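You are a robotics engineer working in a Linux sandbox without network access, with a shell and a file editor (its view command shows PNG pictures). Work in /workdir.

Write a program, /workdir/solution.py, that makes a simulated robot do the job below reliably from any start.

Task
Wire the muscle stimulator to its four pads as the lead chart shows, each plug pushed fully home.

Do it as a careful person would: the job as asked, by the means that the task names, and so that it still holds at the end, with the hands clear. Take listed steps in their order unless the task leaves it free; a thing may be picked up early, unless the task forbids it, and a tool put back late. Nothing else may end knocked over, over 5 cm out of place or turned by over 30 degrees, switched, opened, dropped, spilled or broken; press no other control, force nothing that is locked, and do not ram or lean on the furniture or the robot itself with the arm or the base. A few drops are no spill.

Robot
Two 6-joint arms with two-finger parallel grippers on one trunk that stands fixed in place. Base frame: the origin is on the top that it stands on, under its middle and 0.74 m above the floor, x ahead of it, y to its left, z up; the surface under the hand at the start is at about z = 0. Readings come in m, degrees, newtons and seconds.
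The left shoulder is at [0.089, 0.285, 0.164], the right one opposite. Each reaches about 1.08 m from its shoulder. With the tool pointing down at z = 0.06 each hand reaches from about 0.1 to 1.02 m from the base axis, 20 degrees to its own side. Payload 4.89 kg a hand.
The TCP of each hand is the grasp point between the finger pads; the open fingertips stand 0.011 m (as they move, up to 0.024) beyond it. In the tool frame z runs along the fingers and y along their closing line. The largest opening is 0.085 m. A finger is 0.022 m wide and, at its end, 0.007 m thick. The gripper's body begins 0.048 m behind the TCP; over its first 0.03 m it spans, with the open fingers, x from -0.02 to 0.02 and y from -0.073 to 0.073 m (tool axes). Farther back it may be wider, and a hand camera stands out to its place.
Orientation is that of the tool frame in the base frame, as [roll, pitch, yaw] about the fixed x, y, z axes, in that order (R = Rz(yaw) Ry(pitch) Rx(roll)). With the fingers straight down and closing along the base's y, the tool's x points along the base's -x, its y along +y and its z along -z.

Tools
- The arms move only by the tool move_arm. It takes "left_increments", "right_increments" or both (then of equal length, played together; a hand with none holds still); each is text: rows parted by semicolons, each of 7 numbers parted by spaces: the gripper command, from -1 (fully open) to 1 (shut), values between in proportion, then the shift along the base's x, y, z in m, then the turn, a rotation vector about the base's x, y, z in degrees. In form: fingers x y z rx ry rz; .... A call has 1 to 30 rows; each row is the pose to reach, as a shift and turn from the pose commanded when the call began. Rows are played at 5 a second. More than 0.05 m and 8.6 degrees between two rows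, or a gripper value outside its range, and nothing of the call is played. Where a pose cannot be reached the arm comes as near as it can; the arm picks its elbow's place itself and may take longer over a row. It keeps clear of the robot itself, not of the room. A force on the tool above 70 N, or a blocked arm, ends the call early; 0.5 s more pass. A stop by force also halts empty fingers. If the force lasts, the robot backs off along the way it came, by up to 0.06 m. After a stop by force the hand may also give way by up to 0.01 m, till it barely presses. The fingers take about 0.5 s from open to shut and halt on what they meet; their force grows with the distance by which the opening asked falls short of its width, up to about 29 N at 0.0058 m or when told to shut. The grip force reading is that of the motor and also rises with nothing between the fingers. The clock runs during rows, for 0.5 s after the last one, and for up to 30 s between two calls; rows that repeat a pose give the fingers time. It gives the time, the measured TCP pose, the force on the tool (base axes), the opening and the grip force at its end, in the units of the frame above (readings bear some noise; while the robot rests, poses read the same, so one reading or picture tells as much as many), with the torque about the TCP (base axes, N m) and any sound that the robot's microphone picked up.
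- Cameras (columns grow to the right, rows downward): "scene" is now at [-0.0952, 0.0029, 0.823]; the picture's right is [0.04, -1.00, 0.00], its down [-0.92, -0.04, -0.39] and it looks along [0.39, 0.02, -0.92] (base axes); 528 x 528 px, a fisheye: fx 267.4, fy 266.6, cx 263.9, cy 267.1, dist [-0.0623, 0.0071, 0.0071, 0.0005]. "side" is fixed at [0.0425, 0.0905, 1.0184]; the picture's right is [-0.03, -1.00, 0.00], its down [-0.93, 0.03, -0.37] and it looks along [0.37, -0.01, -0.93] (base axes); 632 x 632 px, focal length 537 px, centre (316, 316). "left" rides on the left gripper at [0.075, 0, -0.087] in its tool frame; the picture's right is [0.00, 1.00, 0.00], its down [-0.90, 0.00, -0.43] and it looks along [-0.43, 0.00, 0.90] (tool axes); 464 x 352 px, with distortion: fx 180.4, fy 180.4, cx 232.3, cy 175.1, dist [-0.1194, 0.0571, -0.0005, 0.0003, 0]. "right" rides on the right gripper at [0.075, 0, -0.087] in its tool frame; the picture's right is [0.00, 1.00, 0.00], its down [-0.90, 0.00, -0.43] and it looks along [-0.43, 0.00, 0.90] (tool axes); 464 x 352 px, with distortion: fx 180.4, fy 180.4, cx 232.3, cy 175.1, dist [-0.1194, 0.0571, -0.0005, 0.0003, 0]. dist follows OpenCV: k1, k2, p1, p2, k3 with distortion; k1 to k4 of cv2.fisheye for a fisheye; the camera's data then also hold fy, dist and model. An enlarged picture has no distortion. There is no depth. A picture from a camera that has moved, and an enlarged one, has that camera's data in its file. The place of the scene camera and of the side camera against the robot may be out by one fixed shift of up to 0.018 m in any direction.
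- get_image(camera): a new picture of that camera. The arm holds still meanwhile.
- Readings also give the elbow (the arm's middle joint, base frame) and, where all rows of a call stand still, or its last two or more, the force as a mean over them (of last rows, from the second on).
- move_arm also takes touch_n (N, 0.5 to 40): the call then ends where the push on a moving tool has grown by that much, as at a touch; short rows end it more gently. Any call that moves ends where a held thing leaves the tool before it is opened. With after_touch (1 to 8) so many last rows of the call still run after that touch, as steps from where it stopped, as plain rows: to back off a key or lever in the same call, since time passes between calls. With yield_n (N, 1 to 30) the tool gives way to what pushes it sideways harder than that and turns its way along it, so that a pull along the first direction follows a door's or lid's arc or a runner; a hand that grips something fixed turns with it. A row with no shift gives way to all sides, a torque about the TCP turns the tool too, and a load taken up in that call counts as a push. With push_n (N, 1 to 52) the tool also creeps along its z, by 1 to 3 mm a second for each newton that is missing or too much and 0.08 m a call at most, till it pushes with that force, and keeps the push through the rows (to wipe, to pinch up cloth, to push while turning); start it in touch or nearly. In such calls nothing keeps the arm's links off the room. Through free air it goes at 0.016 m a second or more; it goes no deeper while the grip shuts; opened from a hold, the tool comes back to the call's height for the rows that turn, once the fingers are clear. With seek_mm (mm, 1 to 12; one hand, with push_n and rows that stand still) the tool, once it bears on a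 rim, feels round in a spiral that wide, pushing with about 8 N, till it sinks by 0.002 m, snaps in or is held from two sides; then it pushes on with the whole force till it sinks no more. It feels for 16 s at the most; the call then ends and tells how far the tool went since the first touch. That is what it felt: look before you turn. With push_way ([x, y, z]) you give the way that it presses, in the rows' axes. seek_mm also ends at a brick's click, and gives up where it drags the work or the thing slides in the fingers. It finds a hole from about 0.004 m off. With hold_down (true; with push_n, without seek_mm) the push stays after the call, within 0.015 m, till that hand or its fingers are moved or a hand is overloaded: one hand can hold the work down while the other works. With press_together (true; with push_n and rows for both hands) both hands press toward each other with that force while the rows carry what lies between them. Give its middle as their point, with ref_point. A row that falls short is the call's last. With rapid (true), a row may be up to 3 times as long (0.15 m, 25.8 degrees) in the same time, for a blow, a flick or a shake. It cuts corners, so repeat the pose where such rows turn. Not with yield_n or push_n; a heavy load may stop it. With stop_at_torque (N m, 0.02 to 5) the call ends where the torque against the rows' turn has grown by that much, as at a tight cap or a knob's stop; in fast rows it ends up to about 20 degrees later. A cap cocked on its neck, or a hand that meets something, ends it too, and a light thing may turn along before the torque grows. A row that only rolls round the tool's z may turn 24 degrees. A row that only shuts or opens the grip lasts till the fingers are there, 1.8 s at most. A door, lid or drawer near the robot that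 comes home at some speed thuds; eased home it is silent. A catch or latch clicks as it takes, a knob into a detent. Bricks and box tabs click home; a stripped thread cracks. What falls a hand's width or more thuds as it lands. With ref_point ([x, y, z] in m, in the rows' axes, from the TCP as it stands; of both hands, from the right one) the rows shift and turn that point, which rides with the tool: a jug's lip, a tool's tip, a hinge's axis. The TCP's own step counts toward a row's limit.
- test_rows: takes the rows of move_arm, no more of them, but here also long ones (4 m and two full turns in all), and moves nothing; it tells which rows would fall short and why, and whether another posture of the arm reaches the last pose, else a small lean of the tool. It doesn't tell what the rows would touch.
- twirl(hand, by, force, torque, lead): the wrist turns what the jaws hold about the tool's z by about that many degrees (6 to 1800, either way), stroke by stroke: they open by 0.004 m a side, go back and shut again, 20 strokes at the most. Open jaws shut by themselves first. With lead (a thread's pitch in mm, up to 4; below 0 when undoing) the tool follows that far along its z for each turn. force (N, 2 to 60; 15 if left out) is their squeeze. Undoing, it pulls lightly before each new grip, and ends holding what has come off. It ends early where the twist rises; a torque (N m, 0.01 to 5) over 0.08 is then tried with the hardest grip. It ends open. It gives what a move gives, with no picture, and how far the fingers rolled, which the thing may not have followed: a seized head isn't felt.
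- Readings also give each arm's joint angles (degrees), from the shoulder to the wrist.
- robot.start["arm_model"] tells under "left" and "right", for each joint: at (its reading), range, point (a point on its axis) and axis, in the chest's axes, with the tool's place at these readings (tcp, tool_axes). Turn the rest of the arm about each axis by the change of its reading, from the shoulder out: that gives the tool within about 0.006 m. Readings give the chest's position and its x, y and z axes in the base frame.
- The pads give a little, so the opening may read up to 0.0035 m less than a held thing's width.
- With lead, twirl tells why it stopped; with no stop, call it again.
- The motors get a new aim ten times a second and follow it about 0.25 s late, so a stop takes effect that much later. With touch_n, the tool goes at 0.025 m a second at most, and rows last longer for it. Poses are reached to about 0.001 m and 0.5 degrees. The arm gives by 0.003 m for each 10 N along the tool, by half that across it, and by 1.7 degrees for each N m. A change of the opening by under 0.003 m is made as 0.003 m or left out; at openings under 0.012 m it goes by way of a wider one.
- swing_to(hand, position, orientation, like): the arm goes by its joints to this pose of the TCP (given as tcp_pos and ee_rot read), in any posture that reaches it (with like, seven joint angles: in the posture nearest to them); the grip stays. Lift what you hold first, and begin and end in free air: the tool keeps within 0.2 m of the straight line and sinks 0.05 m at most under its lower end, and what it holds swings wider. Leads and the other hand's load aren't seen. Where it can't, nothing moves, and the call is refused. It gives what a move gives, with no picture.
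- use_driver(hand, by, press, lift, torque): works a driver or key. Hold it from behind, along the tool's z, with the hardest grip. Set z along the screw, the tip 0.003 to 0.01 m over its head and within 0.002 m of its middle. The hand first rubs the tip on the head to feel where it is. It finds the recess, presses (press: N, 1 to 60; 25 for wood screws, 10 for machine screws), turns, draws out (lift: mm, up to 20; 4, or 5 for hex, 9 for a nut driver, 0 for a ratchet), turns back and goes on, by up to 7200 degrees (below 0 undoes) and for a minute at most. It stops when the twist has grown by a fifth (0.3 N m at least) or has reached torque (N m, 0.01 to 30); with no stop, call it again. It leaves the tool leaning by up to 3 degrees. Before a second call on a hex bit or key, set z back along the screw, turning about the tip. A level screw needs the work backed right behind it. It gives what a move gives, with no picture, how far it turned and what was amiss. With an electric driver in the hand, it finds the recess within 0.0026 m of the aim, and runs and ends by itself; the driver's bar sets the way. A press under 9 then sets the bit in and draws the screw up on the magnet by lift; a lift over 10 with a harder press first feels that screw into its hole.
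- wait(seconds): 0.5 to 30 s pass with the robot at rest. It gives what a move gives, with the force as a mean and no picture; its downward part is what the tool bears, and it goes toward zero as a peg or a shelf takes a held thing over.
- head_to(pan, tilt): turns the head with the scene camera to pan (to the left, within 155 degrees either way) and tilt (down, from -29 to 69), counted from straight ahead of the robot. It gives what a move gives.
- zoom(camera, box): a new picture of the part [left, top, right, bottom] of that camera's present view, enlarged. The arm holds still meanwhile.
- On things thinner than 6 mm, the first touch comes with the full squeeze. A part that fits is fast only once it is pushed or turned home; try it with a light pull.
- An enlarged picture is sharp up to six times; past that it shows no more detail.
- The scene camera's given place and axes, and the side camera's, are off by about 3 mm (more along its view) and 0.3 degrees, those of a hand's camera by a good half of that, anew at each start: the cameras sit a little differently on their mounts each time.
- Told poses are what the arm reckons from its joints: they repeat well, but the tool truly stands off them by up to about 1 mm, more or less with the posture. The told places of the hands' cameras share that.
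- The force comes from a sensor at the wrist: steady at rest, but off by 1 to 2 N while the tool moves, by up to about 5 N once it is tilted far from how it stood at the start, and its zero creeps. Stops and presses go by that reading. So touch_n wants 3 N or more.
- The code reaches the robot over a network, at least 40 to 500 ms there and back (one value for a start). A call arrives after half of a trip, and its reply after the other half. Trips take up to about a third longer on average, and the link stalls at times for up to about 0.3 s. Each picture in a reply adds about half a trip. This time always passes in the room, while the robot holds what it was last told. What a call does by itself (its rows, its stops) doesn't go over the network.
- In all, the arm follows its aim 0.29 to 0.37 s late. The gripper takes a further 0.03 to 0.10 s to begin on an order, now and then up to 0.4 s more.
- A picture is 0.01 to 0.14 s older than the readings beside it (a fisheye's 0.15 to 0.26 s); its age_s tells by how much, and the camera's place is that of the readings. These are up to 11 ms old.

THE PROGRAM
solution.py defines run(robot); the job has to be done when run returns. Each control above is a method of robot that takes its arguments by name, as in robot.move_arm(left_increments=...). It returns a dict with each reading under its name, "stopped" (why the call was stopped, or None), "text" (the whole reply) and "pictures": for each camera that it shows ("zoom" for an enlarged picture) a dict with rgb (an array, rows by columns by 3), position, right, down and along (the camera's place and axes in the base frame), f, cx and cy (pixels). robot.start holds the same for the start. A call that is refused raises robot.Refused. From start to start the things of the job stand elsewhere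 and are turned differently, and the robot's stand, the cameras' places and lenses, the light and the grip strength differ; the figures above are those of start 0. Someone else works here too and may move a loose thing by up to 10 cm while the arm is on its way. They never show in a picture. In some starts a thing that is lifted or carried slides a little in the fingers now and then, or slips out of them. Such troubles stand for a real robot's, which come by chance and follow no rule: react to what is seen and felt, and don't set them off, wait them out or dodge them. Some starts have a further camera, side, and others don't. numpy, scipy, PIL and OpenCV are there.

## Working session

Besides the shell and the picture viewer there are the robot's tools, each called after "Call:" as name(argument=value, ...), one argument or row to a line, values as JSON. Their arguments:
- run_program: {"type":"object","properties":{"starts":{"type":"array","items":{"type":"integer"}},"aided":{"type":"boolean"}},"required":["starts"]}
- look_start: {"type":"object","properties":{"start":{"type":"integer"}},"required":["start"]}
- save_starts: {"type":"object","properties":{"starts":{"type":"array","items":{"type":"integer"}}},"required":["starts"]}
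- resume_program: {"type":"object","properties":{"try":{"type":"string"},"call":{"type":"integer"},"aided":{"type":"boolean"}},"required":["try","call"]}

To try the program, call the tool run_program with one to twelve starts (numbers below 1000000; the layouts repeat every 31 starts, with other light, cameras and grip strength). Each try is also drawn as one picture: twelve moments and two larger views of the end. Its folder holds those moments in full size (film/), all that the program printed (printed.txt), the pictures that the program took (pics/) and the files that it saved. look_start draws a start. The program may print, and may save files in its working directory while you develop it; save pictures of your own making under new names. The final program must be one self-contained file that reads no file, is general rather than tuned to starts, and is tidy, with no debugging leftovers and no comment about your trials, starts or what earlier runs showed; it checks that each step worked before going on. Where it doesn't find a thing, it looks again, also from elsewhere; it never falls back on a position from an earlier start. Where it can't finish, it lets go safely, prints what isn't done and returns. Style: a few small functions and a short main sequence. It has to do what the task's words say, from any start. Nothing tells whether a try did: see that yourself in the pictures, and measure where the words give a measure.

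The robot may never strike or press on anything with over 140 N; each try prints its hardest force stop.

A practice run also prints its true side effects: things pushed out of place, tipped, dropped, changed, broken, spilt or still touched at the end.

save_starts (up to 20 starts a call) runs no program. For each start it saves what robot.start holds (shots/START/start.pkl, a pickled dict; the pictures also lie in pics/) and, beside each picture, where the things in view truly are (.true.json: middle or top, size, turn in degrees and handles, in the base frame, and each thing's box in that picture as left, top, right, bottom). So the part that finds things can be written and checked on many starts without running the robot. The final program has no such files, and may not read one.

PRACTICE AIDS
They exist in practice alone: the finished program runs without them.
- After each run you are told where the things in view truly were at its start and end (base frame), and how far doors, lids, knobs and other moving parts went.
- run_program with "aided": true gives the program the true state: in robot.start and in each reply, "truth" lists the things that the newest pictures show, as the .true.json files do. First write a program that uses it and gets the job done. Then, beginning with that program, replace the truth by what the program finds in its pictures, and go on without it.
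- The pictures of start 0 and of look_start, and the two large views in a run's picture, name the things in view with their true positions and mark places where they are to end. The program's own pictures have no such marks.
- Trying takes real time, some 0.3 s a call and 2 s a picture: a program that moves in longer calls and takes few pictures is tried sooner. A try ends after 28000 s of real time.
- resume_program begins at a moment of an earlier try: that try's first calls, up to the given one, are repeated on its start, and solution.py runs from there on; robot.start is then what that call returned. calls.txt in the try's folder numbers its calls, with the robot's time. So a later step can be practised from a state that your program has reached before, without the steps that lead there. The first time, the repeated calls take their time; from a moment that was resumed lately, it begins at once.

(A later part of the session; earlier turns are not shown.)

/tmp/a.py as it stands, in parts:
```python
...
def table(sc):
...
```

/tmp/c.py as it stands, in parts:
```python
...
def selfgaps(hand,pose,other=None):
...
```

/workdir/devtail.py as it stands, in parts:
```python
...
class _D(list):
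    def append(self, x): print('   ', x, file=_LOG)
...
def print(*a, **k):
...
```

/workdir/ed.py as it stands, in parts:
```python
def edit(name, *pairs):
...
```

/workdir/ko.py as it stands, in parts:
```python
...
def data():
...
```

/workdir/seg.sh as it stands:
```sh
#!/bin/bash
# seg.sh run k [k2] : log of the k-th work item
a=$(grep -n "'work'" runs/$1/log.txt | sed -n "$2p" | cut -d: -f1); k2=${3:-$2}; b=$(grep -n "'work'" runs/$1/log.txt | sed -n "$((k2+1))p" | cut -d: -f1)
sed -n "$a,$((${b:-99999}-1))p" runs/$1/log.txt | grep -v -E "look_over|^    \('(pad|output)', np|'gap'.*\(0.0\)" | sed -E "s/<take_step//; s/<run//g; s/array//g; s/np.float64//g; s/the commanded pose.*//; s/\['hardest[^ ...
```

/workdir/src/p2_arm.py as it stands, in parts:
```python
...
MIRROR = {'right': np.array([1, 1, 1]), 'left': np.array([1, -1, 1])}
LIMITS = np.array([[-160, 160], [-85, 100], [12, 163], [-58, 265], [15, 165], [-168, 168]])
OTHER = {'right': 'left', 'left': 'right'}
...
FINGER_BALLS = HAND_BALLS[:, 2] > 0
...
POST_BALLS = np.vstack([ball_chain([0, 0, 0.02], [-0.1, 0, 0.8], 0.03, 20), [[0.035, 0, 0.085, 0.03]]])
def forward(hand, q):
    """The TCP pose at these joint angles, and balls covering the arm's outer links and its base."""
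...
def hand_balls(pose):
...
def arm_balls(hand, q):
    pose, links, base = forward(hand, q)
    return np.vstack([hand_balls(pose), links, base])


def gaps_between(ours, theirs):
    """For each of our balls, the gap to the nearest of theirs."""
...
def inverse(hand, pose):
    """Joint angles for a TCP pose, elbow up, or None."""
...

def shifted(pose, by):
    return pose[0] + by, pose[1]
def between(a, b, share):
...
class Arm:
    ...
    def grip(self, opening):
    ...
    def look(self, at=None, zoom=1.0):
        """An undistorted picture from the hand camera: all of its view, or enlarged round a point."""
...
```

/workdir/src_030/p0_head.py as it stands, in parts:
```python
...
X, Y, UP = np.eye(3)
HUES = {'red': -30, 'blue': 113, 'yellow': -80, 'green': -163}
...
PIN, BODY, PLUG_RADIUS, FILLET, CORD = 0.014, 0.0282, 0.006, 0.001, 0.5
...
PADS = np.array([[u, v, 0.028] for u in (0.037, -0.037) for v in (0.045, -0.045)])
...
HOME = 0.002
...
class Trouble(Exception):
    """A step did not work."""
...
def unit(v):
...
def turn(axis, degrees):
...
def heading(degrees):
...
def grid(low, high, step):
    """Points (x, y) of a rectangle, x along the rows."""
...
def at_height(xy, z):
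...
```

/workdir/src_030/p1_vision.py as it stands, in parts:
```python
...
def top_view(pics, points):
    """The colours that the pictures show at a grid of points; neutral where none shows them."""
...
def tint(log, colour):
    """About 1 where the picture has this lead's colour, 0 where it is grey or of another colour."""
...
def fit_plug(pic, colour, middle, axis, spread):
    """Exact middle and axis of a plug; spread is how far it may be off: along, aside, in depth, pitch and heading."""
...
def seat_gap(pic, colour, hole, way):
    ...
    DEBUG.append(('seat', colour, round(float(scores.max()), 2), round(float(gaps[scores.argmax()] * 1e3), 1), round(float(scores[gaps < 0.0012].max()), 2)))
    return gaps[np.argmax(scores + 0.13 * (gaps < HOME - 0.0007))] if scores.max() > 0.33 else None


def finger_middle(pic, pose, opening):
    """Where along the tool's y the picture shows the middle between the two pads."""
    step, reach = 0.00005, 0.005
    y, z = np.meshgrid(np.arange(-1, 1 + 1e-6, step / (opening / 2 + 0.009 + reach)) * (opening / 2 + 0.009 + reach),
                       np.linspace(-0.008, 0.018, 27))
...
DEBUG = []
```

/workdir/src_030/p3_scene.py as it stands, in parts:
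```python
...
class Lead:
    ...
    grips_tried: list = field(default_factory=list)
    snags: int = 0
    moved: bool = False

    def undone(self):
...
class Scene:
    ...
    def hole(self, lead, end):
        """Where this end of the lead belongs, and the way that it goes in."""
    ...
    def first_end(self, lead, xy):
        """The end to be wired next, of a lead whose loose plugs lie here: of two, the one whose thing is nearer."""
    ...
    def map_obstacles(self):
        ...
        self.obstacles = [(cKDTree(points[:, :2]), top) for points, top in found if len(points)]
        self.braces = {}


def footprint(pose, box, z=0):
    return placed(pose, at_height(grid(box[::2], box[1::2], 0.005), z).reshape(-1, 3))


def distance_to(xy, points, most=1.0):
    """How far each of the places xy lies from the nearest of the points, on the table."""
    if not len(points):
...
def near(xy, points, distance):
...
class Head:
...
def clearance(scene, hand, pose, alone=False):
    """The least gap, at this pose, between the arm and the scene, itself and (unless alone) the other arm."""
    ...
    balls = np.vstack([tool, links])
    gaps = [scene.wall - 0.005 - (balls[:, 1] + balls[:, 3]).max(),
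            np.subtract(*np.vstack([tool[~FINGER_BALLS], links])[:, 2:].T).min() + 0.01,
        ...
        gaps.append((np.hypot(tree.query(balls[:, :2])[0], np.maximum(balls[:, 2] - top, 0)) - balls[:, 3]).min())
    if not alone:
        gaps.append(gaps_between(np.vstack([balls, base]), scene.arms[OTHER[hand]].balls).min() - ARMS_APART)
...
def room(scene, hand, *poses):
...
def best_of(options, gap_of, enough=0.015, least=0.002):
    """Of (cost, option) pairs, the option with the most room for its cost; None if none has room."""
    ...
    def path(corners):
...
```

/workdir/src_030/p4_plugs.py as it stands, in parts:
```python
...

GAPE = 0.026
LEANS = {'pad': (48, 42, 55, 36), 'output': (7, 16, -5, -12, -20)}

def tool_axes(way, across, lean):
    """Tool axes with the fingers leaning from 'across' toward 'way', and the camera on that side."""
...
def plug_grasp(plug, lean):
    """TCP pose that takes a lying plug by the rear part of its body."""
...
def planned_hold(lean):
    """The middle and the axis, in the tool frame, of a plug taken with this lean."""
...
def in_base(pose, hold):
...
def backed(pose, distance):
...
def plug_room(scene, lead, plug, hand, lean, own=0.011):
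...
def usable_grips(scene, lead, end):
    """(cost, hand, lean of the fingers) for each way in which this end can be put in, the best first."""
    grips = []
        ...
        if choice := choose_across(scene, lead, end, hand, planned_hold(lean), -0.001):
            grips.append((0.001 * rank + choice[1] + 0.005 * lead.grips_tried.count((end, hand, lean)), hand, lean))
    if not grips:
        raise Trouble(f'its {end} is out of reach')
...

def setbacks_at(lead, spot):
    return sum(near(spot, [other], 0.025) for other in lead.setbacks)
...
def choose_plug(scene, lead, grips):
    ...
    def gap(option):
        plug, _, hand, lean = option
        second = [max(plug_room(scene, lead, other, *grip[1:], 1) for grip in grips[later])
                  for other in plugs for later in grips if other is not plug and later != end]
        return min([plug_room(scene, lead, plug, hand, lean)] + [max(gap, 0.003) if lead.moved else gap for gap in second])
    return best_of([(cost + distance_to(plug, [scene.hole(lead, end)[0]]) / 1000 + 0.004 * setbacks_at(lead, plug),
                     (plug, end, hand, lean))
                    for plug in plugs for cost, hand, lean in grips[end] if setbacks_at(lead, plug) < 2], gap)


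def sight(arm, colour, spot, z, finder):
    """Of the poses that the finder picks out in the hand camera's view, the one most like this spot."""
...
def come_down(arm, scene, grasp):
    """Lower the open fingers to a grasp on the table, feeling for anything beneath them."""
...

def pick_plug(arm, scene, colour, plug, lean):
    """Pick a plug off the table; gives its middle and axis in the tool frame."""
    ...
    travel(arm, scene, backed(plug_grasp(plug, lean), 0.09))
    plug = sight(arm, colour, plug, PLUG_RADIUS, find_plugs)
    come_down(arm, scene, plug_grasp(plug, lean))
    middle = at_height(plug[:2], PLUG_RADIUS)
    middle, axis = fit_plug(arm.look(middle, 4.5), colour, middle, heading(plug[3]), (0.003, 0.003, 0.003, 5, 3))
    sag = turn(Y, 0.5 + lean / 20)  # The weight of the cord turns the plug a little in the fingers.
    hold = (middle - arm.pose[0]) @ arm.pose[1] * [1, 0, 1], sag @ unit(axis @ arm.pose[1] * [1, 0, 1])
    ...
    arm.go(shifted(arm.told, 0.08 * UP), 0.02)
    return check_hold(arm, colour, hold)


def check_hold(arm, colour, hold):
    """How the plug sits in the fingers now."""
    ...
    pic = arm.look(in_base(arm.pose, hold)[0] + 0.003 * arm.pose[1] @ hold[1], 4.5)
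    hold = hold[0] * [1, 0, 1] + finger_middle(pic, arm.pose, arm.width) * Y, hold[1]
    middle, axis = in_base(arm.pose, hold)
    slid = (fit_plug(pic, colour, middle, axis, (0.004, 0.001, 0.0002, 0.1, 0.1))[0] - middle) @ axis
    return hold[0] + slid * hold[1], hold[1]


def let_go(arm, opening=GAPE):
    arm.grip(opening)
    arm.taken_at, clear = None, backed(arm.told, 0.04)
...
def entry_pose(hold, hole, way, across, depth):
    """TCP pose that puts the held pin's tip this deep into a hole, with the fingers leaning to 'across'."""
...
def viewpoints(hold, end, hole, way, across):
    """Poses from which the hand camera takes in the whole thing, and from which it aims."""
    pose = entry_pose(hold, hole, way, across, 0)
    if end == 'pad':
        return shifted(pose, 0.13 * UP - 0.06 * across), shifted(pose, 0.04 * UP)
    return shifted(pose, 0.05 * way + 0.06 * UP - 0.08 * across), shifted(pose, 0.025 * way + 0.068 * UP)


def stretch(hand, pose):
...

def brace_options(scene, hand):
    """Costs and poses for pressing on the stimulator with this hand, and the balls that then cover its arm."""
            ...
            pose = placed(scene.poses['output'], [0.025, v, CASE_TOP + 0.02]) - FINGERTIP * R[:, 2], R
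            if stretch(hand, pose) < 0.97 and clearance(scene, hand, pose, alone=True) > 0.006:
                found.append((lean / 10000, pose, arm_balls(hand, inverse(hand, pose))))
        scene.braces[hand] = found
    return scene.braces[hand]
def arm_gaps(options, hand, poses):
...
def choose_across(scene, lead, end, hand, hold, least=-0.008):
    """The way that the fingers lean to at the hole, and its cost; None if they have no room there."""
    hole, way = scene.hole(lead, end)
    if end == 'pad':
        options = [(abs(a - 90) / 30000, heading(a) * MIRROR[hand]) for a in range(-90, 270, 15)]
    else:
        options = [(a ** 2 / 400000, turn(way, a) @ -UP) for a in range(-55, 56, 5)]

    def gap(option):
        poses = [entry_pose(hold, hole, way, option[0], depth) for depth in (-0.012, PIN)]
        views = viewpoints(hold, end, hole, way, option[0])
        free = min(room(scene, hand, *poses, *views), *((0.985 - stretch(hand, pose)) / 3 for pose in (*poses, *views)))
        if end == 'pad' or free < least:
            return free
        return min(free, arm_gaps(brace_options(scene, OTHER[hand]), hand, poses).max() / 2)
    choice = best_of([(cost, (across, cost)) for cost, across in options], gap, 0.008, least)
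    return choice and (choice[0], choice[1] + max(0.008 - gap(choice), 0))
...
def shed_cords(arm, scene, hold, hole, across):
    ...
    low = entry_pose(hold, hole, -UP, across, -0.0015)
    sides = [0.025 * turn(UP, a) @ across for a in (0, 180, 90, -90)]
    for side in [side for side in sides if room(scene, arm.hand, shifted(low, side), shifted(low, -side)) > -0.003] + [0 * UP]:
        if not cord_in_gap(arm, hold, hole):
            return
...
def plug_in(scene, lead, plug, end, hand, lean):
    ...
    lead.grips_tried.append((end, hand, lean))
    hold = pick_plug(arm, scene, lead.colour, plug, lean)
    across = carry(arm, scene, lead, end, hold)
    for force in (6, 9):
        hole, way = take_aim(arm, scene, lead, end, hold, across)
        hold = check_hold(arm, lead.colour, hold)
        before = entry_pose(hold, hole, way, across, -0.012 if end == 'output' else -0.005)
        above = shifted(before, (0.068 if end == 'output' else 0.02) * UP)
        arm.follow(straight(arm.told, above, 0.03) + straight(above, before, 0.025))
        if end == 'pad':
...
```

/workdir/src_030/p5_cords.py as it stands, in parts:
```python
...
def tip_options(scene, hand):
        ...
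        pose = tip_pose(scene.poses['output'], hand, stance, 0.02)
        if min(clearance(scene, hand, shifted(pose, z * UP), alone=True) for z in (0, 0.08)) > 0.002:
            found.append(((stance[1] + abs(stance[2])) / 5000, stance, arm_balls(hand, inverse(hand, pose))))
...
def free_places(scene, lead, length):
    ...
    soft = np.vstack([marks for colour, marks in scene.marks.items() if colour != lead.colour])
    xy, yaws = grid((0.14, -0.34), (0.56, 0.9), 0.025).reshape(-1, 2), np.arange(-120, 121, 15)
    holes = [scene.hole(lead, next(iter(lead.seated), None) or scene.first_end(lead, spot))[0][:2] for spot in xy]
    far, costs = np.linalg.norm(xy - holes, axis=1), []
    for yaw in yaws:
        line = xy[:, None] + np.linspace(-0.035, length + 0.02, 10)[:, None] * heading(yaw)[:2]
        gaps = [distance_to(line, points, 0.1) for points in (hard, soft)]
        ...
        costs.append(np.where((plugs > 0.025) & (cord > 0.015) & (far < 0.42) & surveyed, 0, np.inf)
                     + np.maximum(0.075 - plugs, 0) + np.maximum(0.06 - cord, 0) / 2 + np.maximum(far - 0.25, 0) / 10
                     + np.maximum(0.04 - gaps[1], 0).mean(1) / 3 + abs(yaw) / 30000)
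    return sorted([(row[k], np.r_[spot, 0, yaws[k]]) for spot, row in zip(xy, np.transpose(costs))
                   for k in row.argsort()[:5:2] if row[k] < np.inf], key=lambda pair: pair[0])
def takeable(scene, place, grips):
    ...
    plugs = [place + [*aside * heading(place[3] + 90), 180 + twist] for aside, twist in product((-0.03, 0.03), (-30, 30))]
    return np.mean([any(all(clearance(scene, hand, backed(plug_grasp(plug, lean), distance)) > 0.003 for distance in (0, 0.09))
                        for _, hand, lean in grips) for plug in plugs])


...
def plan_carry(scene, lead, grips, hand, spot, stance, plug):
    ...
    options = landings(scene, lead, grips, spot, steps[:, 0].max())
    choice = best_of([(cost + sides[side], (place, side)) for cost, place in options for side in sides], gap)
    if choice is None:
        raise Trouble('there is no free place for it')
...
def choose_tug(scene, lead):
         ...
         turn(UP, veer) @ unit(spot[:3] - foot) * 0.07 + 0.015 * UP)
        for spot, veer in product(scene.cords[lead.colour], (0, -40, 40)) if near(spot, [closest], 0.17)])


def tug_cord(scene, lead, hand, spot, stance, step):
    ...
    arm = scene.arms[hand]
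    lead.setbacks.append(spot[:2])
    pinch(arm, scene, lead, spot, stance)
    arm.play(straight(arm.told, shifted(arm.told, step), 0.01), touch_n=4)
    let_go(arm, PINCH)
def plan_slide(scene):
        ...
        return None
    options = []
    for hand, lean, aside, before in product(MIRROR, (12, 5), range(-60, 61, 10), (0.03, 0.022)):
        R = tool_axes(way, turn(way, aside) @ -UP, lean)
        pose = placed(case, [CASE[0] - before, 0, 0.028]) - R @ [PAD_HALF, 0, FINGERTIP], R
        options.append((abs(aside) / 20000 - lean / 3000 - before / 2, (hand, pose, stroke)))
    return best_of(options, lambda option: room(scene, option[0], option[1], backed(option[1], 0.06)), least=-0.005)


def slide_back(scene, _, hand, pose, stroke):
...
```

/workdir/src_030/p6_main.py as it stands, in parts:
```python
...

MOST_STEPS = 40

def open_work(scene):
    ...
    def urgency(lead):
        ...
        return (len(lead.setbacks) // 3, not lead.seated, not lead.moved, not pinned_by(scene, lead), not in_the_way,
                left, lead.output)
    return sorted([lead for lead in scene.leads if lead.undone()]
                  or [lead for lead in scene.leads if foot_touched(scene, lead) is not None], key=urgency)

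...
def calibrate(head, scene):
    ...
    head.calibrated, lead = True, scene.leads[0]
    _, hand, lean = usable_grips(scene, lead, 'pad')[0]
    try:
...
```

View /workdir/v/m.png

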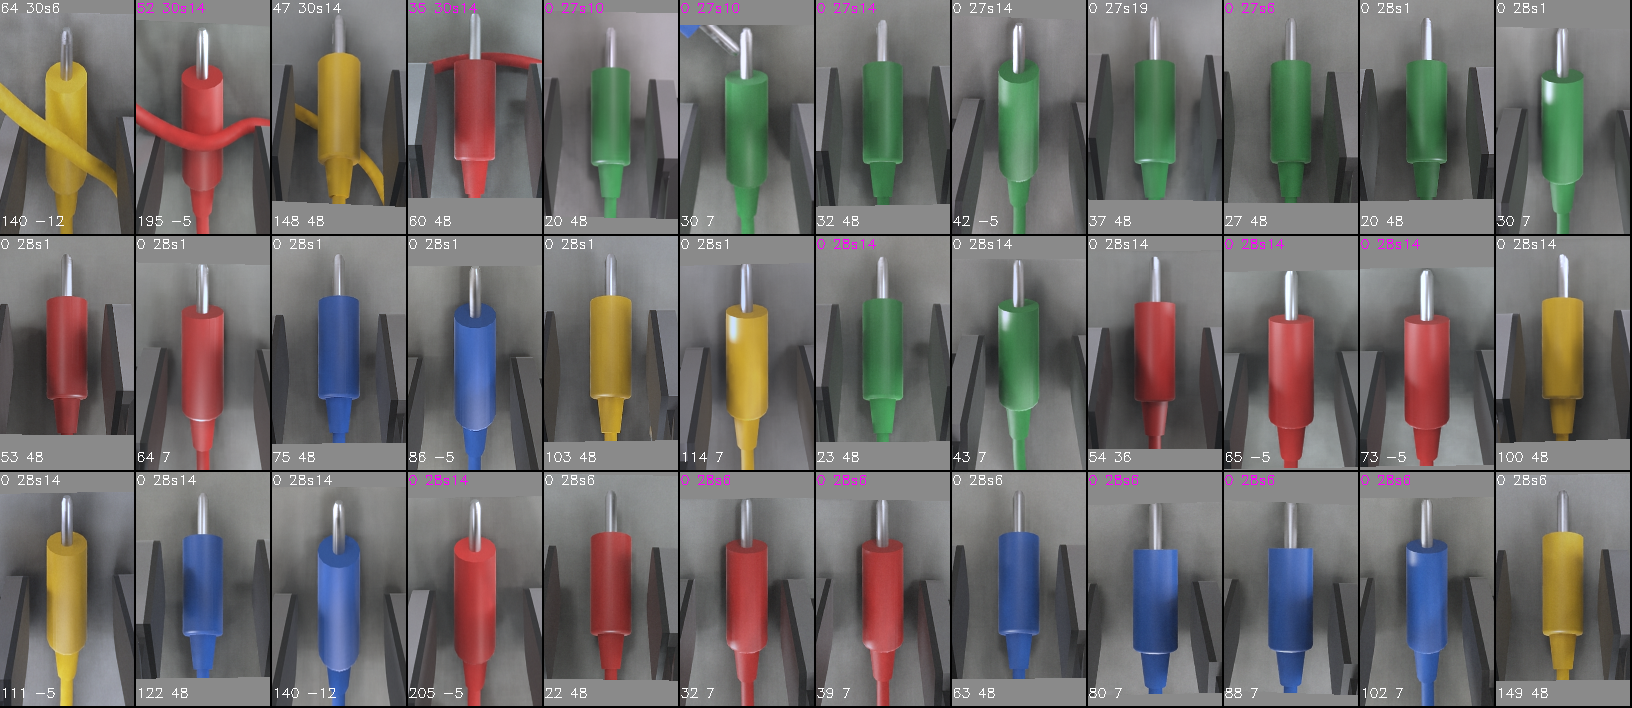

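```bash
cd /workdir && grep -B3 "red lead is not where" runs/030_start5/log.txt | grep -o "z[0-9]* look<sight" | cut -c2-4 | tr '\n' ' '; grep -n "z[0-9]* look<look_over" runs/030_start5/log.txt | sed -n '48,56p'; cat zz.py; ls runs/030_start5/film
```

```text
166 178 184 190 196 202 214 232 262 641:414 z135 look<look_over<survey scene real 1246
721:457 z149 look<look_over<survey scene real 1368
722:458 z150 look<look_over<survey scene real 1369
723:459 z151 look<look_over<survey scene real 1369
749:471 z155 look<look_over<survey scene real 1395
750:472 z156 look<look_over<survey scene real 1395
751:473 z157 look<look_over<survey scene real 1396
779:488 z161 look<look_over<survey scene real 1426
780:489 z162 look<look_over<survey scene real 1427
import sys,pickle,cv2,numpy as np
run=sys.argv[1]; cols=int(sys.argv[2]); sc=float(sys.argv[3]); ims=[]
for n in sys.argv[4:]:
    r=run
    if ':' in n: r,n=n.split(':')
    im=pickle.load(open(f'runs/{r}/z{int(n):03d}.pkl','rb'))['pic']['rgb']; im=cv2.resize(im,None,fx=sc,fy=sc,interpolation=cv2.INTER_AREA); cv2.putText(im,n,(3,14),0,0.5,(255,0,255),1); ims.append(im)
H=max(i.shape[0] for i in ims);W=max(i.shape[1] for i in ims)
ims=[cv2.copyMakeBorder(i,0,H-i.shape[0]+2,0,W-i.shape[1]+2,0) for i in ims]
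while len(ims)%cols: ims.append(ims[0]*0)
cv2.imwrite('v/m.png',np.vstack([np.hstack(ims[i:i+cols]) for i in range(0,len(ims),cols)])[...,::-1])
00_0s.png
01_40s.png
02_103s.png
03_147s.png
04_221s.png
05_343s.png
06_476s.png
07_734s.png
08_863s.png
09_1020s.png
10_1264s.png
11_1426s.png
```

```bash
cd /workdir && python zz.py 030_start5 4 0.6 150 162 166 178 184 190 196 232
```

```text
(no output)
```

View /workdir/v/m.png

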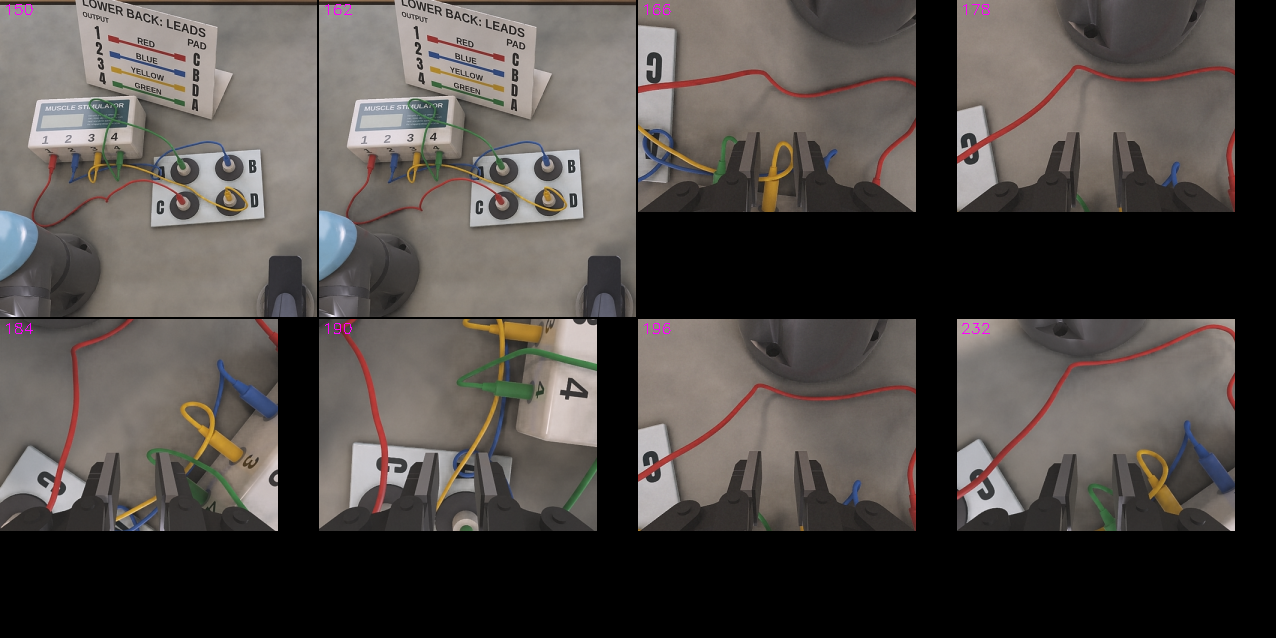

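```bash
cd /workdir && W=190 ./seg.sh 030_start14 9 | head -12; python - <<'E'
import sys; sys.path.insert(0,'/tmp')
from c import *
import re
from ko import data
for kind,hand,pose,op in data():
    if kind=='post':
        q,o=selfgaps(hand,pose); print((pose[0]*1e3).round(),Rotation.from_matrix(pose[1]).as_euler('xyz',degrees=True).round(),o['post'],o['tool-base'][0],q[2])
E
```

```text
 ('work', 'red', ['output'], 'plug_in', ([ 0.0645, 0.0655, 0. , 310. ]), ('output', 'left', 7))
288 t570 travel<pick_plug<plug_in l [0.039 0.0928 0.2665] [172, -12, -30] F [-0.6, 0.2, 0.6] w 0.0255 0.0 
289 t572 travel<pick_plug<plug_in l [0.0517 0.081 0.1143] [180, -7, -50] F [-0.1, 0.6, 0.6] w 0.0255 0.1 
290 z086 look<sight<pick_plug left real 1004
291 t574 come_down<pick_plug<plug_in l [0.0535 0.0707 0.0465] [180, -7, -47] F [0.1, 0.5, 0.5] w 0.0255 0.0 
292 t575 come_down<pick_plug<plug_in l [0.0532 0.0706 0.0432] [180, -7, -47] F [-0.3, -0.5, 0.2] w 0.0255 0.0 
## red lead: something lies in the way of the fingers
293 t576 grip<let_go<withdraw l [0.0532 0.0707 0.0432] [180, -7, -47] F [-0.3, -0.7, 0.0] w 0.0255 0.1 
294 t578 let_go<withdraw l [0.0506 0.0747 0.1422] [180, -7, -47] F [0.2, -0.2, 0.2] w 0.0255 0.0 
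295 t583 travel<park<withdraw l [-0.0177 0.1446 0.6102] [179, 2, 73] F [0.6, 0.3, -0.3] w 0.0255 0.1 
296 t584 travel<park<withdraw l [-0.0395 0.2134 0.6716] [-180, 0, 100] F [-0.4, 0.6, 0.0] w 0.0255 0.0 
300 z090 look<check_seats<survey scene real 1015
[47. 66. 45.] [-180.   -7.  178.] (-14, 12, 20) 204 143.0
[ 66.  83. 110.] [-180.   12. -121.] (-19, 14, 4) 220 134.0
[73. 28. 45.] [180. -20. 175.] (1, 11, 20) 243 134.0
[-25.  71. 110.] [-180.   -7. -153.] (-9, 13, 4) 197 140.0
[ 57.  17. 110.] [180. -20. 136.] (-23, 8, 20) 255 121.0
[71. 24. 45.] [-180.    0.  158.] (-22, 12, 20) 239 137.0
[56. 50. 45.] [-180.   -7. -103.] (4, 14, 3) 226 146.0
[ 52.  12. 110.] [-180.    0.  159.] (-26, 7, 20) 259 131.0
[128.   9.  45.] [180.  12. 173.] (-10, 14, 20) 276 137.0
[-33. 118.  45.] [180. -48. 131.] (-5, 18, 3) 188 127.0
[77. -2. 45.] [-180.   -7. -138.] (-11, 4, 20) 270 136.0
[72. 11. 45.] [-180.    0.  158.] (-14, 11, 20) 253 135.0
[98.  1. 25.] [180.  -7. 108.] (-18, 13, 20) 249 130.0
[89. 13. 45.] [-180.   -7.  180.] (-16, 14, 3) 263 135.0
[ 49.   4. 110.] [-180.   12.  147.] (-23, 7, 20) 253 134.0
[ 50.  48. 110.] [-180.   12.  121.] (-6, 13, 4) 172 143.0
[151.  98. 110.] [ 180.  -48. -111.] (95, 0, 20) 69 159.0
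[ 37.  72. 110.] [180. -20. 124.] (-8, 13, 4) 198 127.0
[ 50.  28. 110.] [180.   0. 159.] (-19, 7, 20) 242 133.0
[84. 55. 25.] [-180.   12.  -91.] (-7, 6, 20) 268 134.0
[ 52.  14. 110.] [180. -48. 170.] (-25, 8, 20) 250 120.0
[80.  2. 45.] [ 180.  -48. -170.] (20, 2, 20) 241 131.0
[85. 42. 25.] [-180.   -7. -162.] (-13, 14, 3) 228 142.0
```

```bash
cd /workdir && cat > e2.py <<'E'
from ed import *
edit('p2_arm.py',
("""    pose, links, base = forward(hand, q)
    return np.vstack([hand_balls(pose), links, base])
""","""    pose, links, base = forward(hand, q)
    return np.vstack([hand_balls(pose), links, base + [0, 0, 0, 0.008]])
"""),
("""def shifted(pose, by):""","""def spin(hand, pose):
    \"\"\"How far the joints have turned the hand about the vertical at a pose.\"\"\"
    q = inverse(hand, pose)
    return 0 if q is None else q[0] - q[5]


def shifted(pose, by):"""))

edit('p3_scene.py',
("    snags: int = 0\n","    snags: int = 0\n    tugs: int = 0\n"),
("""        self.braces = {}


""","""        self.braces = {}

    def gap_to(self, balls):
        \"\"\"The least gap between these balls and what stands on the table.\"\"\"
        return min((np.hypot(tree.query(balls[:, :2])[0], np.maximum(balls[:, 2] - top, 0)) - balls[:, 3]).min()
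                   for tree, top in self.obstacles)


"""))
between('p3_scene.py',"    gaps = [scene.wall - 0.005","    if not alone:",
"""    own = min(gaps_between(balls[:len(tool) + 6], base).min() - 0.032, gaps_between(tool, links[8:]).min() - 0.03,
              (LIMITS[2, 1] - 4.3 - q[2]) / 200)
    gaps = [own * (1 if own > 0 else 6), scene.wall - 0.005 - (balls[:, 1] + balls[:, 3]).max(), scene.gap_to(balls),
            np.subtract(*np.vstack([tool[~FINGER_BALLS], links])[:, 2:].T).min() + 0.01,
            gaps_between(balls, POST_BALLS).min()]
""")

edit('p1_vision.py',
("""    return gaps[np.argmax(scores + 0.13 * (gaps < HOME - 0.0007))] if scores.max() > 0.33 else None
""","""    best = np.argmax(scores + 0.13 * (gaps < HOME - 0.0007))
    return gaps[best] if scores.max() > 0.33 + 14 * max(gaps[best], 0) else None
"""),
('''def finger_middle(pic, pose, opening):
    """Where along the tool's y the picture shows the middle between the two pads."""
    step, reach = 0.00005, 0.005
''','''def cord_across(pic, middle, axis):
    """Whether a cord runs over, under or close beside a lying plug."""
    step = 0.0003
    u, v = np.moveaxis(grid((-0.02, -0.0125), (0.025, 0.0125), step), -1, 0)
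    view = top_view([pic], at_height(middle[:2], 0.004) + u[..., None] * axis + v[..., None] * np.cross(UP, axis))
    return ((np.max([tint(view, colour) for colour in HUES], 0) > 0.4) & (abs(v) > 0.008)).sum() * step ** 2 > 1.2e-5


def finger_middle(pic, pose, opening):
    """Where along the tool's y, close to the TCP, the picture shows the middle between the two pads."""
    step, reach = 0.00005, 0.0008
'''))

edit('p4_plugs.py',
('''    """(cost, hand, lean of the fingers) for each way in which this end can be put in, the best first."""''',
 '''    """(cost, hand, lean of the fingers, spin at the hole) for each way in which this end can be put in, the best first."""'''),
("""            grips.append((0.001 * rank + choice[1] + 0.005 * lead.grips_tried.count((end, hand, lean)), hand, lean))
""","""            grips.append((0.001 * rank + choice[1] + 0.005 * lead.grips_tried.count((end, hand, lean)), hand, lean,
                          spin(hand, entry_pose(planned_hold(lean), *scene.hole(lead, end), choice[0], 0))))
"""),
("""def setbacks_at(lead, spot):""","""def winding(plug, hand, lean, final):
    \"\"\"How far the hand turns from taking a plug to this final spin; too far, and the cord winds round it.\"\"\"
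    return abs(spin(hand, plug_grasp(plug, lean)) - final)


def setbacks_at(lead, spot):"""),
("max(plug_room(scene, lead, other, *grip[1:], 1) for grip in grips[later])","max(plug_room(scene, lead, other, *grip[1:3], 1) for grip in grips[later])"),
("""    return best_of([(cost + distance_to(plug, [scene.hole(lead, end)[0]]) / 1000 + 0.004 * setbacks_at(lead, plug),
                     (plug, end, hand, lean))
                    for plug in plugs for cost, hand, lean in grips[end] if setbacks_at(lead, plug) < 2], gap)
""","""    options = []
    for plug, (cost, hand, lean, final) in product(plugs, grips[end]):
        wound, setbacks = winding(plug, hand, lean, final), setbacks_at(lead, plug)
        if setbacks < 2 and wound < MOST_WINDING:
            cost += distance_to(plug, [scene.hole(lead, end)[0]]) / 1000 + 0.004 * setbacks + max(wound - 140, 0) / 15000
            options.append((cost, (plug, end, hand, lean)))
    return best_of(options, gap)
"""),
("GAPE = 0.026\n","GAPE, MOST_WINDING = 0.026, 240\n"),
('''def pick_plug(arm, scene, colour, plug, lean):''','''def pick_plug(arm, scene, lead, plug, lean):'''),
("""    plug = sight(arm, colour, plug, PLUG_RADIUS, find_plugs)
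    come_down(arm, scene, plug_grasp(plug, lean))
    middle = at_height(plug[:2], PLUG_RADIUS)
    middle, axis = fit_plug(arm.look(middle, 4.5), colour, middle, heading(plug[3]), (0.003, 0.003, 0.003, 5, 3))
""","""    plug = sight(arm, lead.colour, plug, PLUG_RADIUS, find_plugs)
    come_down(arm, scene, plug_grasp(plug, lean))
    middle = at_height(plug[:2], PLUG_RADIUS)
    pic = arm.look(middle, 4.5)
    middle, axis = fit_plug(pic, lead.colour, middle, heading(plug[3]), (0.003, 0.003, 0.003, 5, 3))
    if cord_across(pic, middle, axis):
        lead.setbacks.append(plug[:2])
        raise Trouble('a cord lies across its plug')
"""),
("    return check_hold(arm, colour, hold)\n","    return check_hold(arm, lead.colour, hold)\n"),
("""    hold = hold[0] * [1, 0, 1] + finger_middle(pic, arm.pose, arm.width) * Y, hold[1]
    middle, axis = in_base(arm.pose, hold)
    slid = (fit_plug(pic, colour, middle, axis, (0.004, 0.001, 0.0002, 0.1, 0.1))[0] - middle) @ axis
    return hold[0] + slid * hold[1], hold[1]
""","""    middle, axis = in_base(arm.pose, hold)
    off = (fit_plug(pic, colour, middle, axis, (0.004, 0.003, 0.0002, 0.1, 0.1))[0] - middle) @ arm.pose[1]
    aside = hold[0][1] + off[1]
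    aside += finger_middle(pic, shifted(arm.pose, aside * arm.pose[1][:, 1]), arm.width)
    DEBUG.append(('aside', round(float(hold[0][1] + off[1]) * 1e3, 2), round(float(aside) * 1e3, 2), round(float(off @ hold[1]) * 1e3, 1)))
    return hold[0] * [1, 0, 1] + aside * Y + off @ hold[1] * hold[1], hold[1]
"""),
("""    \"\"\"Poses from which the hand camera takes in the whole thing, and from which it aims.\"\"\"
    pose = entry_pose(hold, hole, way, across, 0)
    if end == 'pad':
        return shifted(pose, 0.13 * UP - 0.06 * across), shifted(pose, 0.04 * UP)
    return shifted(pose, 0.05 * way + 0.06 * UP - 0.08 * across), shifted(pose, 0.025 * way + 0.068 * UP)
""","""    \"\"\"Poses on the way to a hole: to take in the whole thing, to aim, to come down from, and just before the hole.\"\"\"
    pose = entry_pose(hold, hole, way, across, 0)
    if end == 'pad':
        return [(hole + 0.16 * UP - 0.05 * across, tool_axes(way, across, 62)),
                *(shifted(pose, z * UP) for z in (0.04, 0.025, 0.005))]
    return [shifted(pose, by) for by in (0.05 * way + 0.06 * UP - 0.08 * across, 0.025 * way + 0.068 * UP,
                                         0.046 * UP - 0.012 * way, -0.012 * way)]
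"""),
("""            if stretch(hand, pose) < 0.97 and clearance(scene, hand, pose, alone=True) > 0.006:
                found.append((lean / 10000, pose, arm_balls(hand, inverse(hand, pose))))
""","""            if stretch(hand, pose) < 0.97 and can_bear(scene, hand, pose):
                found.append((lean / 10000, pose, arm_balls(hand, inverse(hand, pose))))
"""),
("""def brace_options(scene, hand):""","""def can_bear(scene, hand, pose):
    \"\"\"Whether the arm has room at a pose over the stimulator, also once it has come down and given way under its push.\"\"\"
    if clearance(scene, hand, pose, alone=True) < 0.004:
        return False
    sunk = forward(hand, inverse(hand, pose))[1] - [0, 0, 0.045, 0]
    return min(scene.gap_to(sunk), (sunk[:, 2] - sunk[:, 3]).min()) > 0.005


def brace_options(scene, hand):"""),
("""    hole, way = scene.hole(lead, end)
    if end == 'pad':
        options = [(abs(a - 90) / 30000, heading(a) * MIRROR[hand]) for a in range(-90, 270, 15)]
    else:
        options = [(a ** 2 / 400000, turn(way, a) @ -UP) for a in range(-55, 56, 5)]

    def gap(option):
        poses = [entry_pose(hold, hole, way, option[0], depth) for depth in (-0.012, PIN)]
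        views = viewpoints(hold, end, hole, way, option[0])
        free = min(room(scene, hand, *poses, *views), *((0.985 - stretch(hand, pose)) / 3 for pose in (*poses, *views)))
        if end == 'pad' or free < least:
            return free
        return min(free, arm_gaps(brace_options(scene, OTHER[hand]), hand, poses).max() / 2)
""","""    (hole, way), taken_at = scene.hole(lead, end), scene.arms[hand].taken_at
    if end == 'pad':
        options = [(abs(a - 90) / 30000, heading(a) * MIRROR[hand]) for a in range(-90, 270, 15)]
    else:
        options = [(a ** 2 / 400000, turn(way, a) @ -UP) for a in range(-55, 56, 5)]
    if end == 'pad' and taken_at is not None:
        options = [(cost + max(abs(spin(hand, entry_pose(hold, hole, way, across, 0)) - spin(hand, taken_at)) - 140, 0) / 15000,
                    across) for cost, across in options]

    def gap(option):
        poses = [*viewpoints(hold, end, hole, way, option[0]), entry_pose(hold, hole, way, option[0], PIN)]
        free = min(room(scene, hand, *poses), *((0.985 - stretch(hand, pose)) / 3 for pose in poses))
        if end == 'pad' or free < least:
            return free
        return min(free, arm_gaps(brace_options(scene, OTHER[hand]), hand, poses[-2:]).max() / 2)
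"""),
("""    sides = [0.025 * turn(UP, a) @ across for a in (0, 180, 90, -90)]
    for side in [side for side in sides if room(scene, arm.hand, shifted(low, side), shifted(low, -side)) > -0.003] + [0 * UP]:
""","""    sides = [0.025 * turn(UP, a) @ across for a in (0, 180, 90, -90)]
    for side in [side for side in sides if room(scene, arm.hand, shifted(low, side), shifted(low, -side)) > -0.003][:2]:
"""),
("""    hold = pick_plug(arm, scene, lead.colour, plug, lean)
    across = carry(arm, scene, lead, end, hold)
""","""    hold = pick_plug(arm, scene, lead, plug, lean)
    across = carry(arm, scene, lead, end, hold)
    lead.moved = True
"""),
("""        before = entry_pose(hold, hole, way, across, -0.012 if end == 'output' else -0.005)
        above = shifted(before, (0.068 if end == 'output' else 0.02) * UP)
""","""        above, before = viewpoints(hold, end, hole, way, across)[2:]
"""))

edit('p5_cords.py',
("        if min(clearance(scene, hand, shifted(pose, z * UP), alone=True) for z in (0, 0.08)) > 0.002:",
 "        if can_bear(scene, hand, pose) and clearance(scene, hand, shifted(pose, 0.08 * UP), alone=True) > 0.002:"),
("""    xy, yaws = grid((0.14, -0.34), (0.56, 0.9), 0.025).reshape(-1, 2), np.arange(-120, 121, 15)
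    holes = [scene.hole(lead, next(iter(lead.seated), None) or scene.first_end(lead, spot))[0][:2] for spot in xy]
    far, costs = np.linalg.norm(xy - holes, axis=1), []
    for yaw in yaws:
""","""    xy = grid((0.14, -0.34), (0.56, 0.9), 0.025).reshape(-1, 2)
    yaws = np.arange(-180, 180, 15) if lead.seated else np.arange(-120, 121, 15)
    holes = [scene.hole(lead, next(iter(lead.seated), None) or scene.first_end(lead, spot))[0][:2] for spot in xy]
    far, costs = np.linalg.norm(xy - holes, axis=1), []
    for yaw in yaws:
        if lead.seated:  # The cord should run on toward its seated end, and not double back over the plug.
            course = (1 - unit(holes - xy) @ heading(yaw)[:2]) / 30 + np.maximum(0.27 - far, 0) / 6
        else:
            course = np.maximum(far - 0.25, 0) / 10 + abs(yaw) / 30000
"""),
("""                     + np.maximum(0.075 - plugs, 0) + np.maximum(0.06 - cord, 0) / 2 + np.maximum(far - 0.25, 0) / 10
                     + np.maximum(0.04 - gaps[1], 0).mean(1) / 3 + abs(yaw) / 30000)
""","""                     + np.maximum(0.075 - plugs, 0) + np.maximum(0.06 - cord, 0) / 2
                     + np.maximum(0.04 - gaps[1], 0).mean(1) / 3 + course)
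"""),
("""    return np.mean([any(all(clearance(scene, hand, backed(plug_grasp(plug, lean), distance)) > 0.003 for distance in (0, 0.09))
                        for _, hand, lean in grips) for plug in plugs])
""","""    return np.mean([any(winding(plug, hand, lean, final) < MOST_WINDING - 10
                        and all(clearance(scene, hand, backed(plug_grasp(plug, lean), back)) > 0.003 for back in (0, 0.09))
                        for _, hand, lean, final in grips) for plug in plugs])
"""),
("""    choice = best_of([(cost + sides[side], (place, side)) for cost, place in options for side in sides], gap)
""","""    choice = best_of([(cost + sides[side] + abs((place[3] + side - spot[3] - stance[0] + 180) % 360 - 180) / 30000, (place, side))
                      for cost, place in options for side in sides], gap)
"""),
("""    lead.setbacks.append(spot[:2])
    pinch(arm, scene, lead, spot, stance)
""","""    lead.tugs += 1
    pinch(arm, scene, lead, spot, stance)
"""),
("for spot, veer in product(scene.cords[lead.colour], (0, -40, 40)) if near(spot, [closest], 0.17)])",
 "for spot, veer in product(scene.cords[lead.colour], (0, -40, 40))\n        if near(spot, [closest], 0.17) and not near(spot, [scene.hole(lead, 'pad')[0]], 0.14)])"))

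edit('p6_main.py',
("MOST_STEPS = 40","MOST_STEPS, MOST_TUGS = 60, 4"),
("                left, lead.output)","                left, -PADS[lead.pad, 1], lead.output)"),
("if foot_touched(scene, lead) is not None], key=urgency)","if lead.tugs < MOST_TUGS and foot_touched(scene, lead) is not None],\n                  key=urgency)"),
("    _, hand, lean = usable_grips(scene, lead, 'pad')[0]","    _, hand, lean, _ = usable_grips(scene, lead, 'pad')[0]"))
E
python e2.py && ./build.sh && cat plan.py
```

```text
from tv1 import *
def describe(sc):
    print('  ',sc.poses['pad'][[0,1,3]].round(2).tolist(),sc.poses['output'][[0,1,3]].round(2).tolist(),'order',[l.colour[0] for l in open_work(sc)])
    sl=plan_slide(sc)
    if sl: print('   slide',sl[0],round(sl[2],3),np.round(sl[1][1][:,2],2).tolist(),round(room(sc,sl[0],sl[1]),3))
    for l in sc.leads:
        t0=time.time(); sc.arms=fake_arms(); o=f'pinned({pinned_by(sc,l)}) ' if pinned_by(sc,l) else ''; l.setbacks=[sc.poses['output'][:2]]
        try:
            DEBUG.clear(); pl,act,args=plan_step(sc,l); o+=act.__name__+' '
            if act is move_lead: o+=f'{args[0]} {args[1][:2].round(2).tolist()} {args[2]} hang {DEBUG[1][2]:.2f} land {DEBUG[1][1][0][[0,1,3]].round(2).tolist()} {DEBUG[1][1][1]}'
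            else: o+=f'{args[1]} {args[2]} lean {args[3]}'
        except Trouble as t: o+=str(t)
        print('  ',l.colour[:3],o,f'{time.time()-t0:.1f}s',flush=True)
if __name__=='__main__':
  ims=[]
  for i in map(int,sys.argv[1:]):
    pics,T=survey_data(i); ch=chartpic(pics)
    sc=survey(FakeHead(pics,ch),fake_arms(),mkleads()); print('start',i); ims.append(draw(sc,pics)); describe(sc)
  show(ims,2,f'v/p{sys.argv[1]}.png')
```

```bash
cd /workdir && (python plan.py 0 1 2 3 4 5 > /tmp/p1.txt & python plan.py 6 7 8 9 10 > /tmp/p2.txt; wait); cat /tmp/p1.txt /tmp/p2.txt
```

```text
start 0
   [0.2, 0.09, -3.0] [0.38, 0.2, 6.0] order ['r', 'b', 'g', 'y']
   red plug_in pad right lean 48 1.5s
   blu plug_in pad right lean 48 0.8s
   yel plug_in output right lean 16 1.0s
   gre move_lead left [0.54, 0.46] (0, 0) hang 0.24 land [0.54, 0.19, 75.0] 90 3.3s
start 1
   [0.33, 0.16, 6.0] [0.37, 0.42, 9.0] order ['g', 'r', 'b', 'y']
   red move_lead right [0.55, 0.01] (180, -20) hang 0.25 land [0.16, 0.01, -15.0] -90 4.9s
   blu plug_in pad left lean 48 0.7s
   yel move_lead left [0.33, 0.7] (0, 0) hang 0.19 land [0.31, 0.71, -30.0] -90 3.3s
   gre pinned(output) move_lead left [0.28, 0.59] (0, 0) hang 0.04 land [0.16, 0.19, -75.0] 180 4.3s
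start 2
   [0.3, 0.26, 6.0] [0.36, 0.5, -3.0] order ['g', 'r', 'b', 'y']
   red pinned(pad) move_lead right [0.15, 0.18] (0, 0) hang 0.04 land [0.14, 0.09, 0.0] 0 3.6s
   blu move_lead left [0.47, -0.0] (0, 20) hang 0.22 land [0.54, 0.51, 75.0] 90 4.2s
   yel plug_in output left lean 7 0.7s
   gre pinned(output) move_lead left [0.23, 0.62] (0, 20) hang 0.05 land [0.14, 0.71, 0.0] 180 5.2s
start 3
   [0.18, 0.06, 18.0] [0.39, 0.2, -6.0] order ['g', 'r', 'b', 'y']
   red plug_in pad right lean 42 1.6s
   blu move_lead right [0.57, -0.29] (0, 0) hang 0.24 land [0.34, -0.11, -30.0] -90 2.9s
   yel move_lead left [0.37, 0.54] (0, 0) hang 0.13 land [0.41, 0.46, -45.0] 0 5.6s
   gre move_lead left [0.34, 0.41] (0, 0) hang 0.25 land [0.24, 0.36, 0.0] 90 4.5s
start 4
   [0.18, 0.22, -3.0] [0.37, 0.42, 9.0] order ['g', 'r', 'b', 'y']
   red move_lead left [0.52, -0.03] (180, -20) hang 0.22 land [0.54, 0.49, 120.0] 90 6.5s
   blu plug_in pad left lean 48 0.7s
   yel move_lead left [0.35, 0.63] (0, 0) hang 0.17 land [0.24, 0.64, 0.0] -90 2.7s
   gre pinned(output) move_lead left [0.24, 0.47] (20, 20) hang 0.01 land [0.51, 0.51, 60.0] 180 3.6s
start 5
   [0.23, 0.16, 6.0] [0.31, 0.4, 3.0] order ['r', 'b', 'g', 'y']
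   slide right 0.033 [0.05, 0.77, -0.64] 0.009
   red plug_in pad right lean 48 1.2s
   blu move_lead right [0.41, -0.14] (0, 0) hang 0.25 land [0.16, -0.11, 15.0] 90 3.9s
   yel plug_in output left lean 7 0.8s
   gre move_lead left [0.56, 0.59] (180, 0) hang 0.24 land [0.41, 0.04, -45.0] -90 4.6s
start 6
   [0.25, 0.26, 3.0] [0.3, 0.49, -3.0] order ['g', 'r', 'b', 'y']
   slide left 0.033 [0.05, -0.77, -0.64] 0.011
   red plug_in pad left lean 48 0.8s
   blu move_lead right [0.41, -0.04] (0, 0) hang 0.25 land [0.34, 0.09, 0.0] -90 3.3s
   yel its output is out of reach 0.6s
   gre pinned(output) move_lead left [0.24, 0.65] (0, 0) hang 0.05 land [0.34, 0.69, 15.0] 180 4.2s
start 7
   [0.23, 0.15, -3.0] [0.34, 0.4, 0.0] order ['r', 'b', 'g', 'y']
   slide right 0.022 [0.09, 0.64, -0.76] 0.012
   red move_lead right [0.45, 0.08] (180, 0) hang 0.12 land [0.39, 0.01, 90.0] 180 8.2s
   blu move_lead right [0.4, -0.13] (0, 0) hang 0.25 land [0.16, -0.06, 15.0] 90 4.4s
   yel move_lead left [0.39, 0.63] (180, 0) hang 0.25 land [0.49, 0.41, 60.0] -90 4.5s
   gre move_lead left [0.55, 0.61] (180, 0) hang 0.25 land [0.49, 0.39, 60.0] 90 4.2s
start 8
   [0.35, 0.16, 0.0] [0.39, 0.41, 3.0] order ['r', 'b', 'g', 'y']
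   red pinned(pad) move_lead right [0.18, 0.08] (0, 0) hang 0.04 land [0.19, -0.01, 0.0] 180 5.2s
   blu move_lead right [0.61, -0.2] (0, 0) hang 0.25 land [0.49, -0.16, 90.0] 90 7.1s
   yel plug_in output left lean -5 0.9s
   gre move_lead left [0.38, 0.59] (0, 0) hang 0.19 land [0.14, 0.24, -75.0] -90 6.5s
start 9
   [0.27, -0.03, -6.0] [0.36, 0.22, 6.0] order ['g', 'r', 'b', 'y']
   red pinned(pad) move_lead right [0.26, -0.18] (180, 0) hang 0.04 land [0.24, -0.24, 15.0] 180 5.6s
   blu move_lead right [0.61, -0.28] (180, 0) hang 0.24 land [0.44, 0.01, -90.0] -90 4.2s
   yel move_lead left [0.43, 0.51] (0, 0) hang 0.09 land [0.51, 0.39, -60.0] 0 4.9s
   gre pinned(output) move_lead left [0.21, 0.31] (160, 20) hang 0.04 land [0.51, 0.26, 60.0] 180 5.9s
start 10
   [0.21, -0.01, 0.0] [0.38, 0.19, -6.0] order ['g', 'r', 'b', 'y']
   red plug_in pad right lean 48 1.5s
   blu plug_in pad right lean 48 0.9s
   yel plug_in output left lean 16 0.7s
   gre pinned(output) move_lead left [0.19, 0.26] (180, 35) hang 0.06 land [0.19, -0.21, 15.0] 180 4.0s
```

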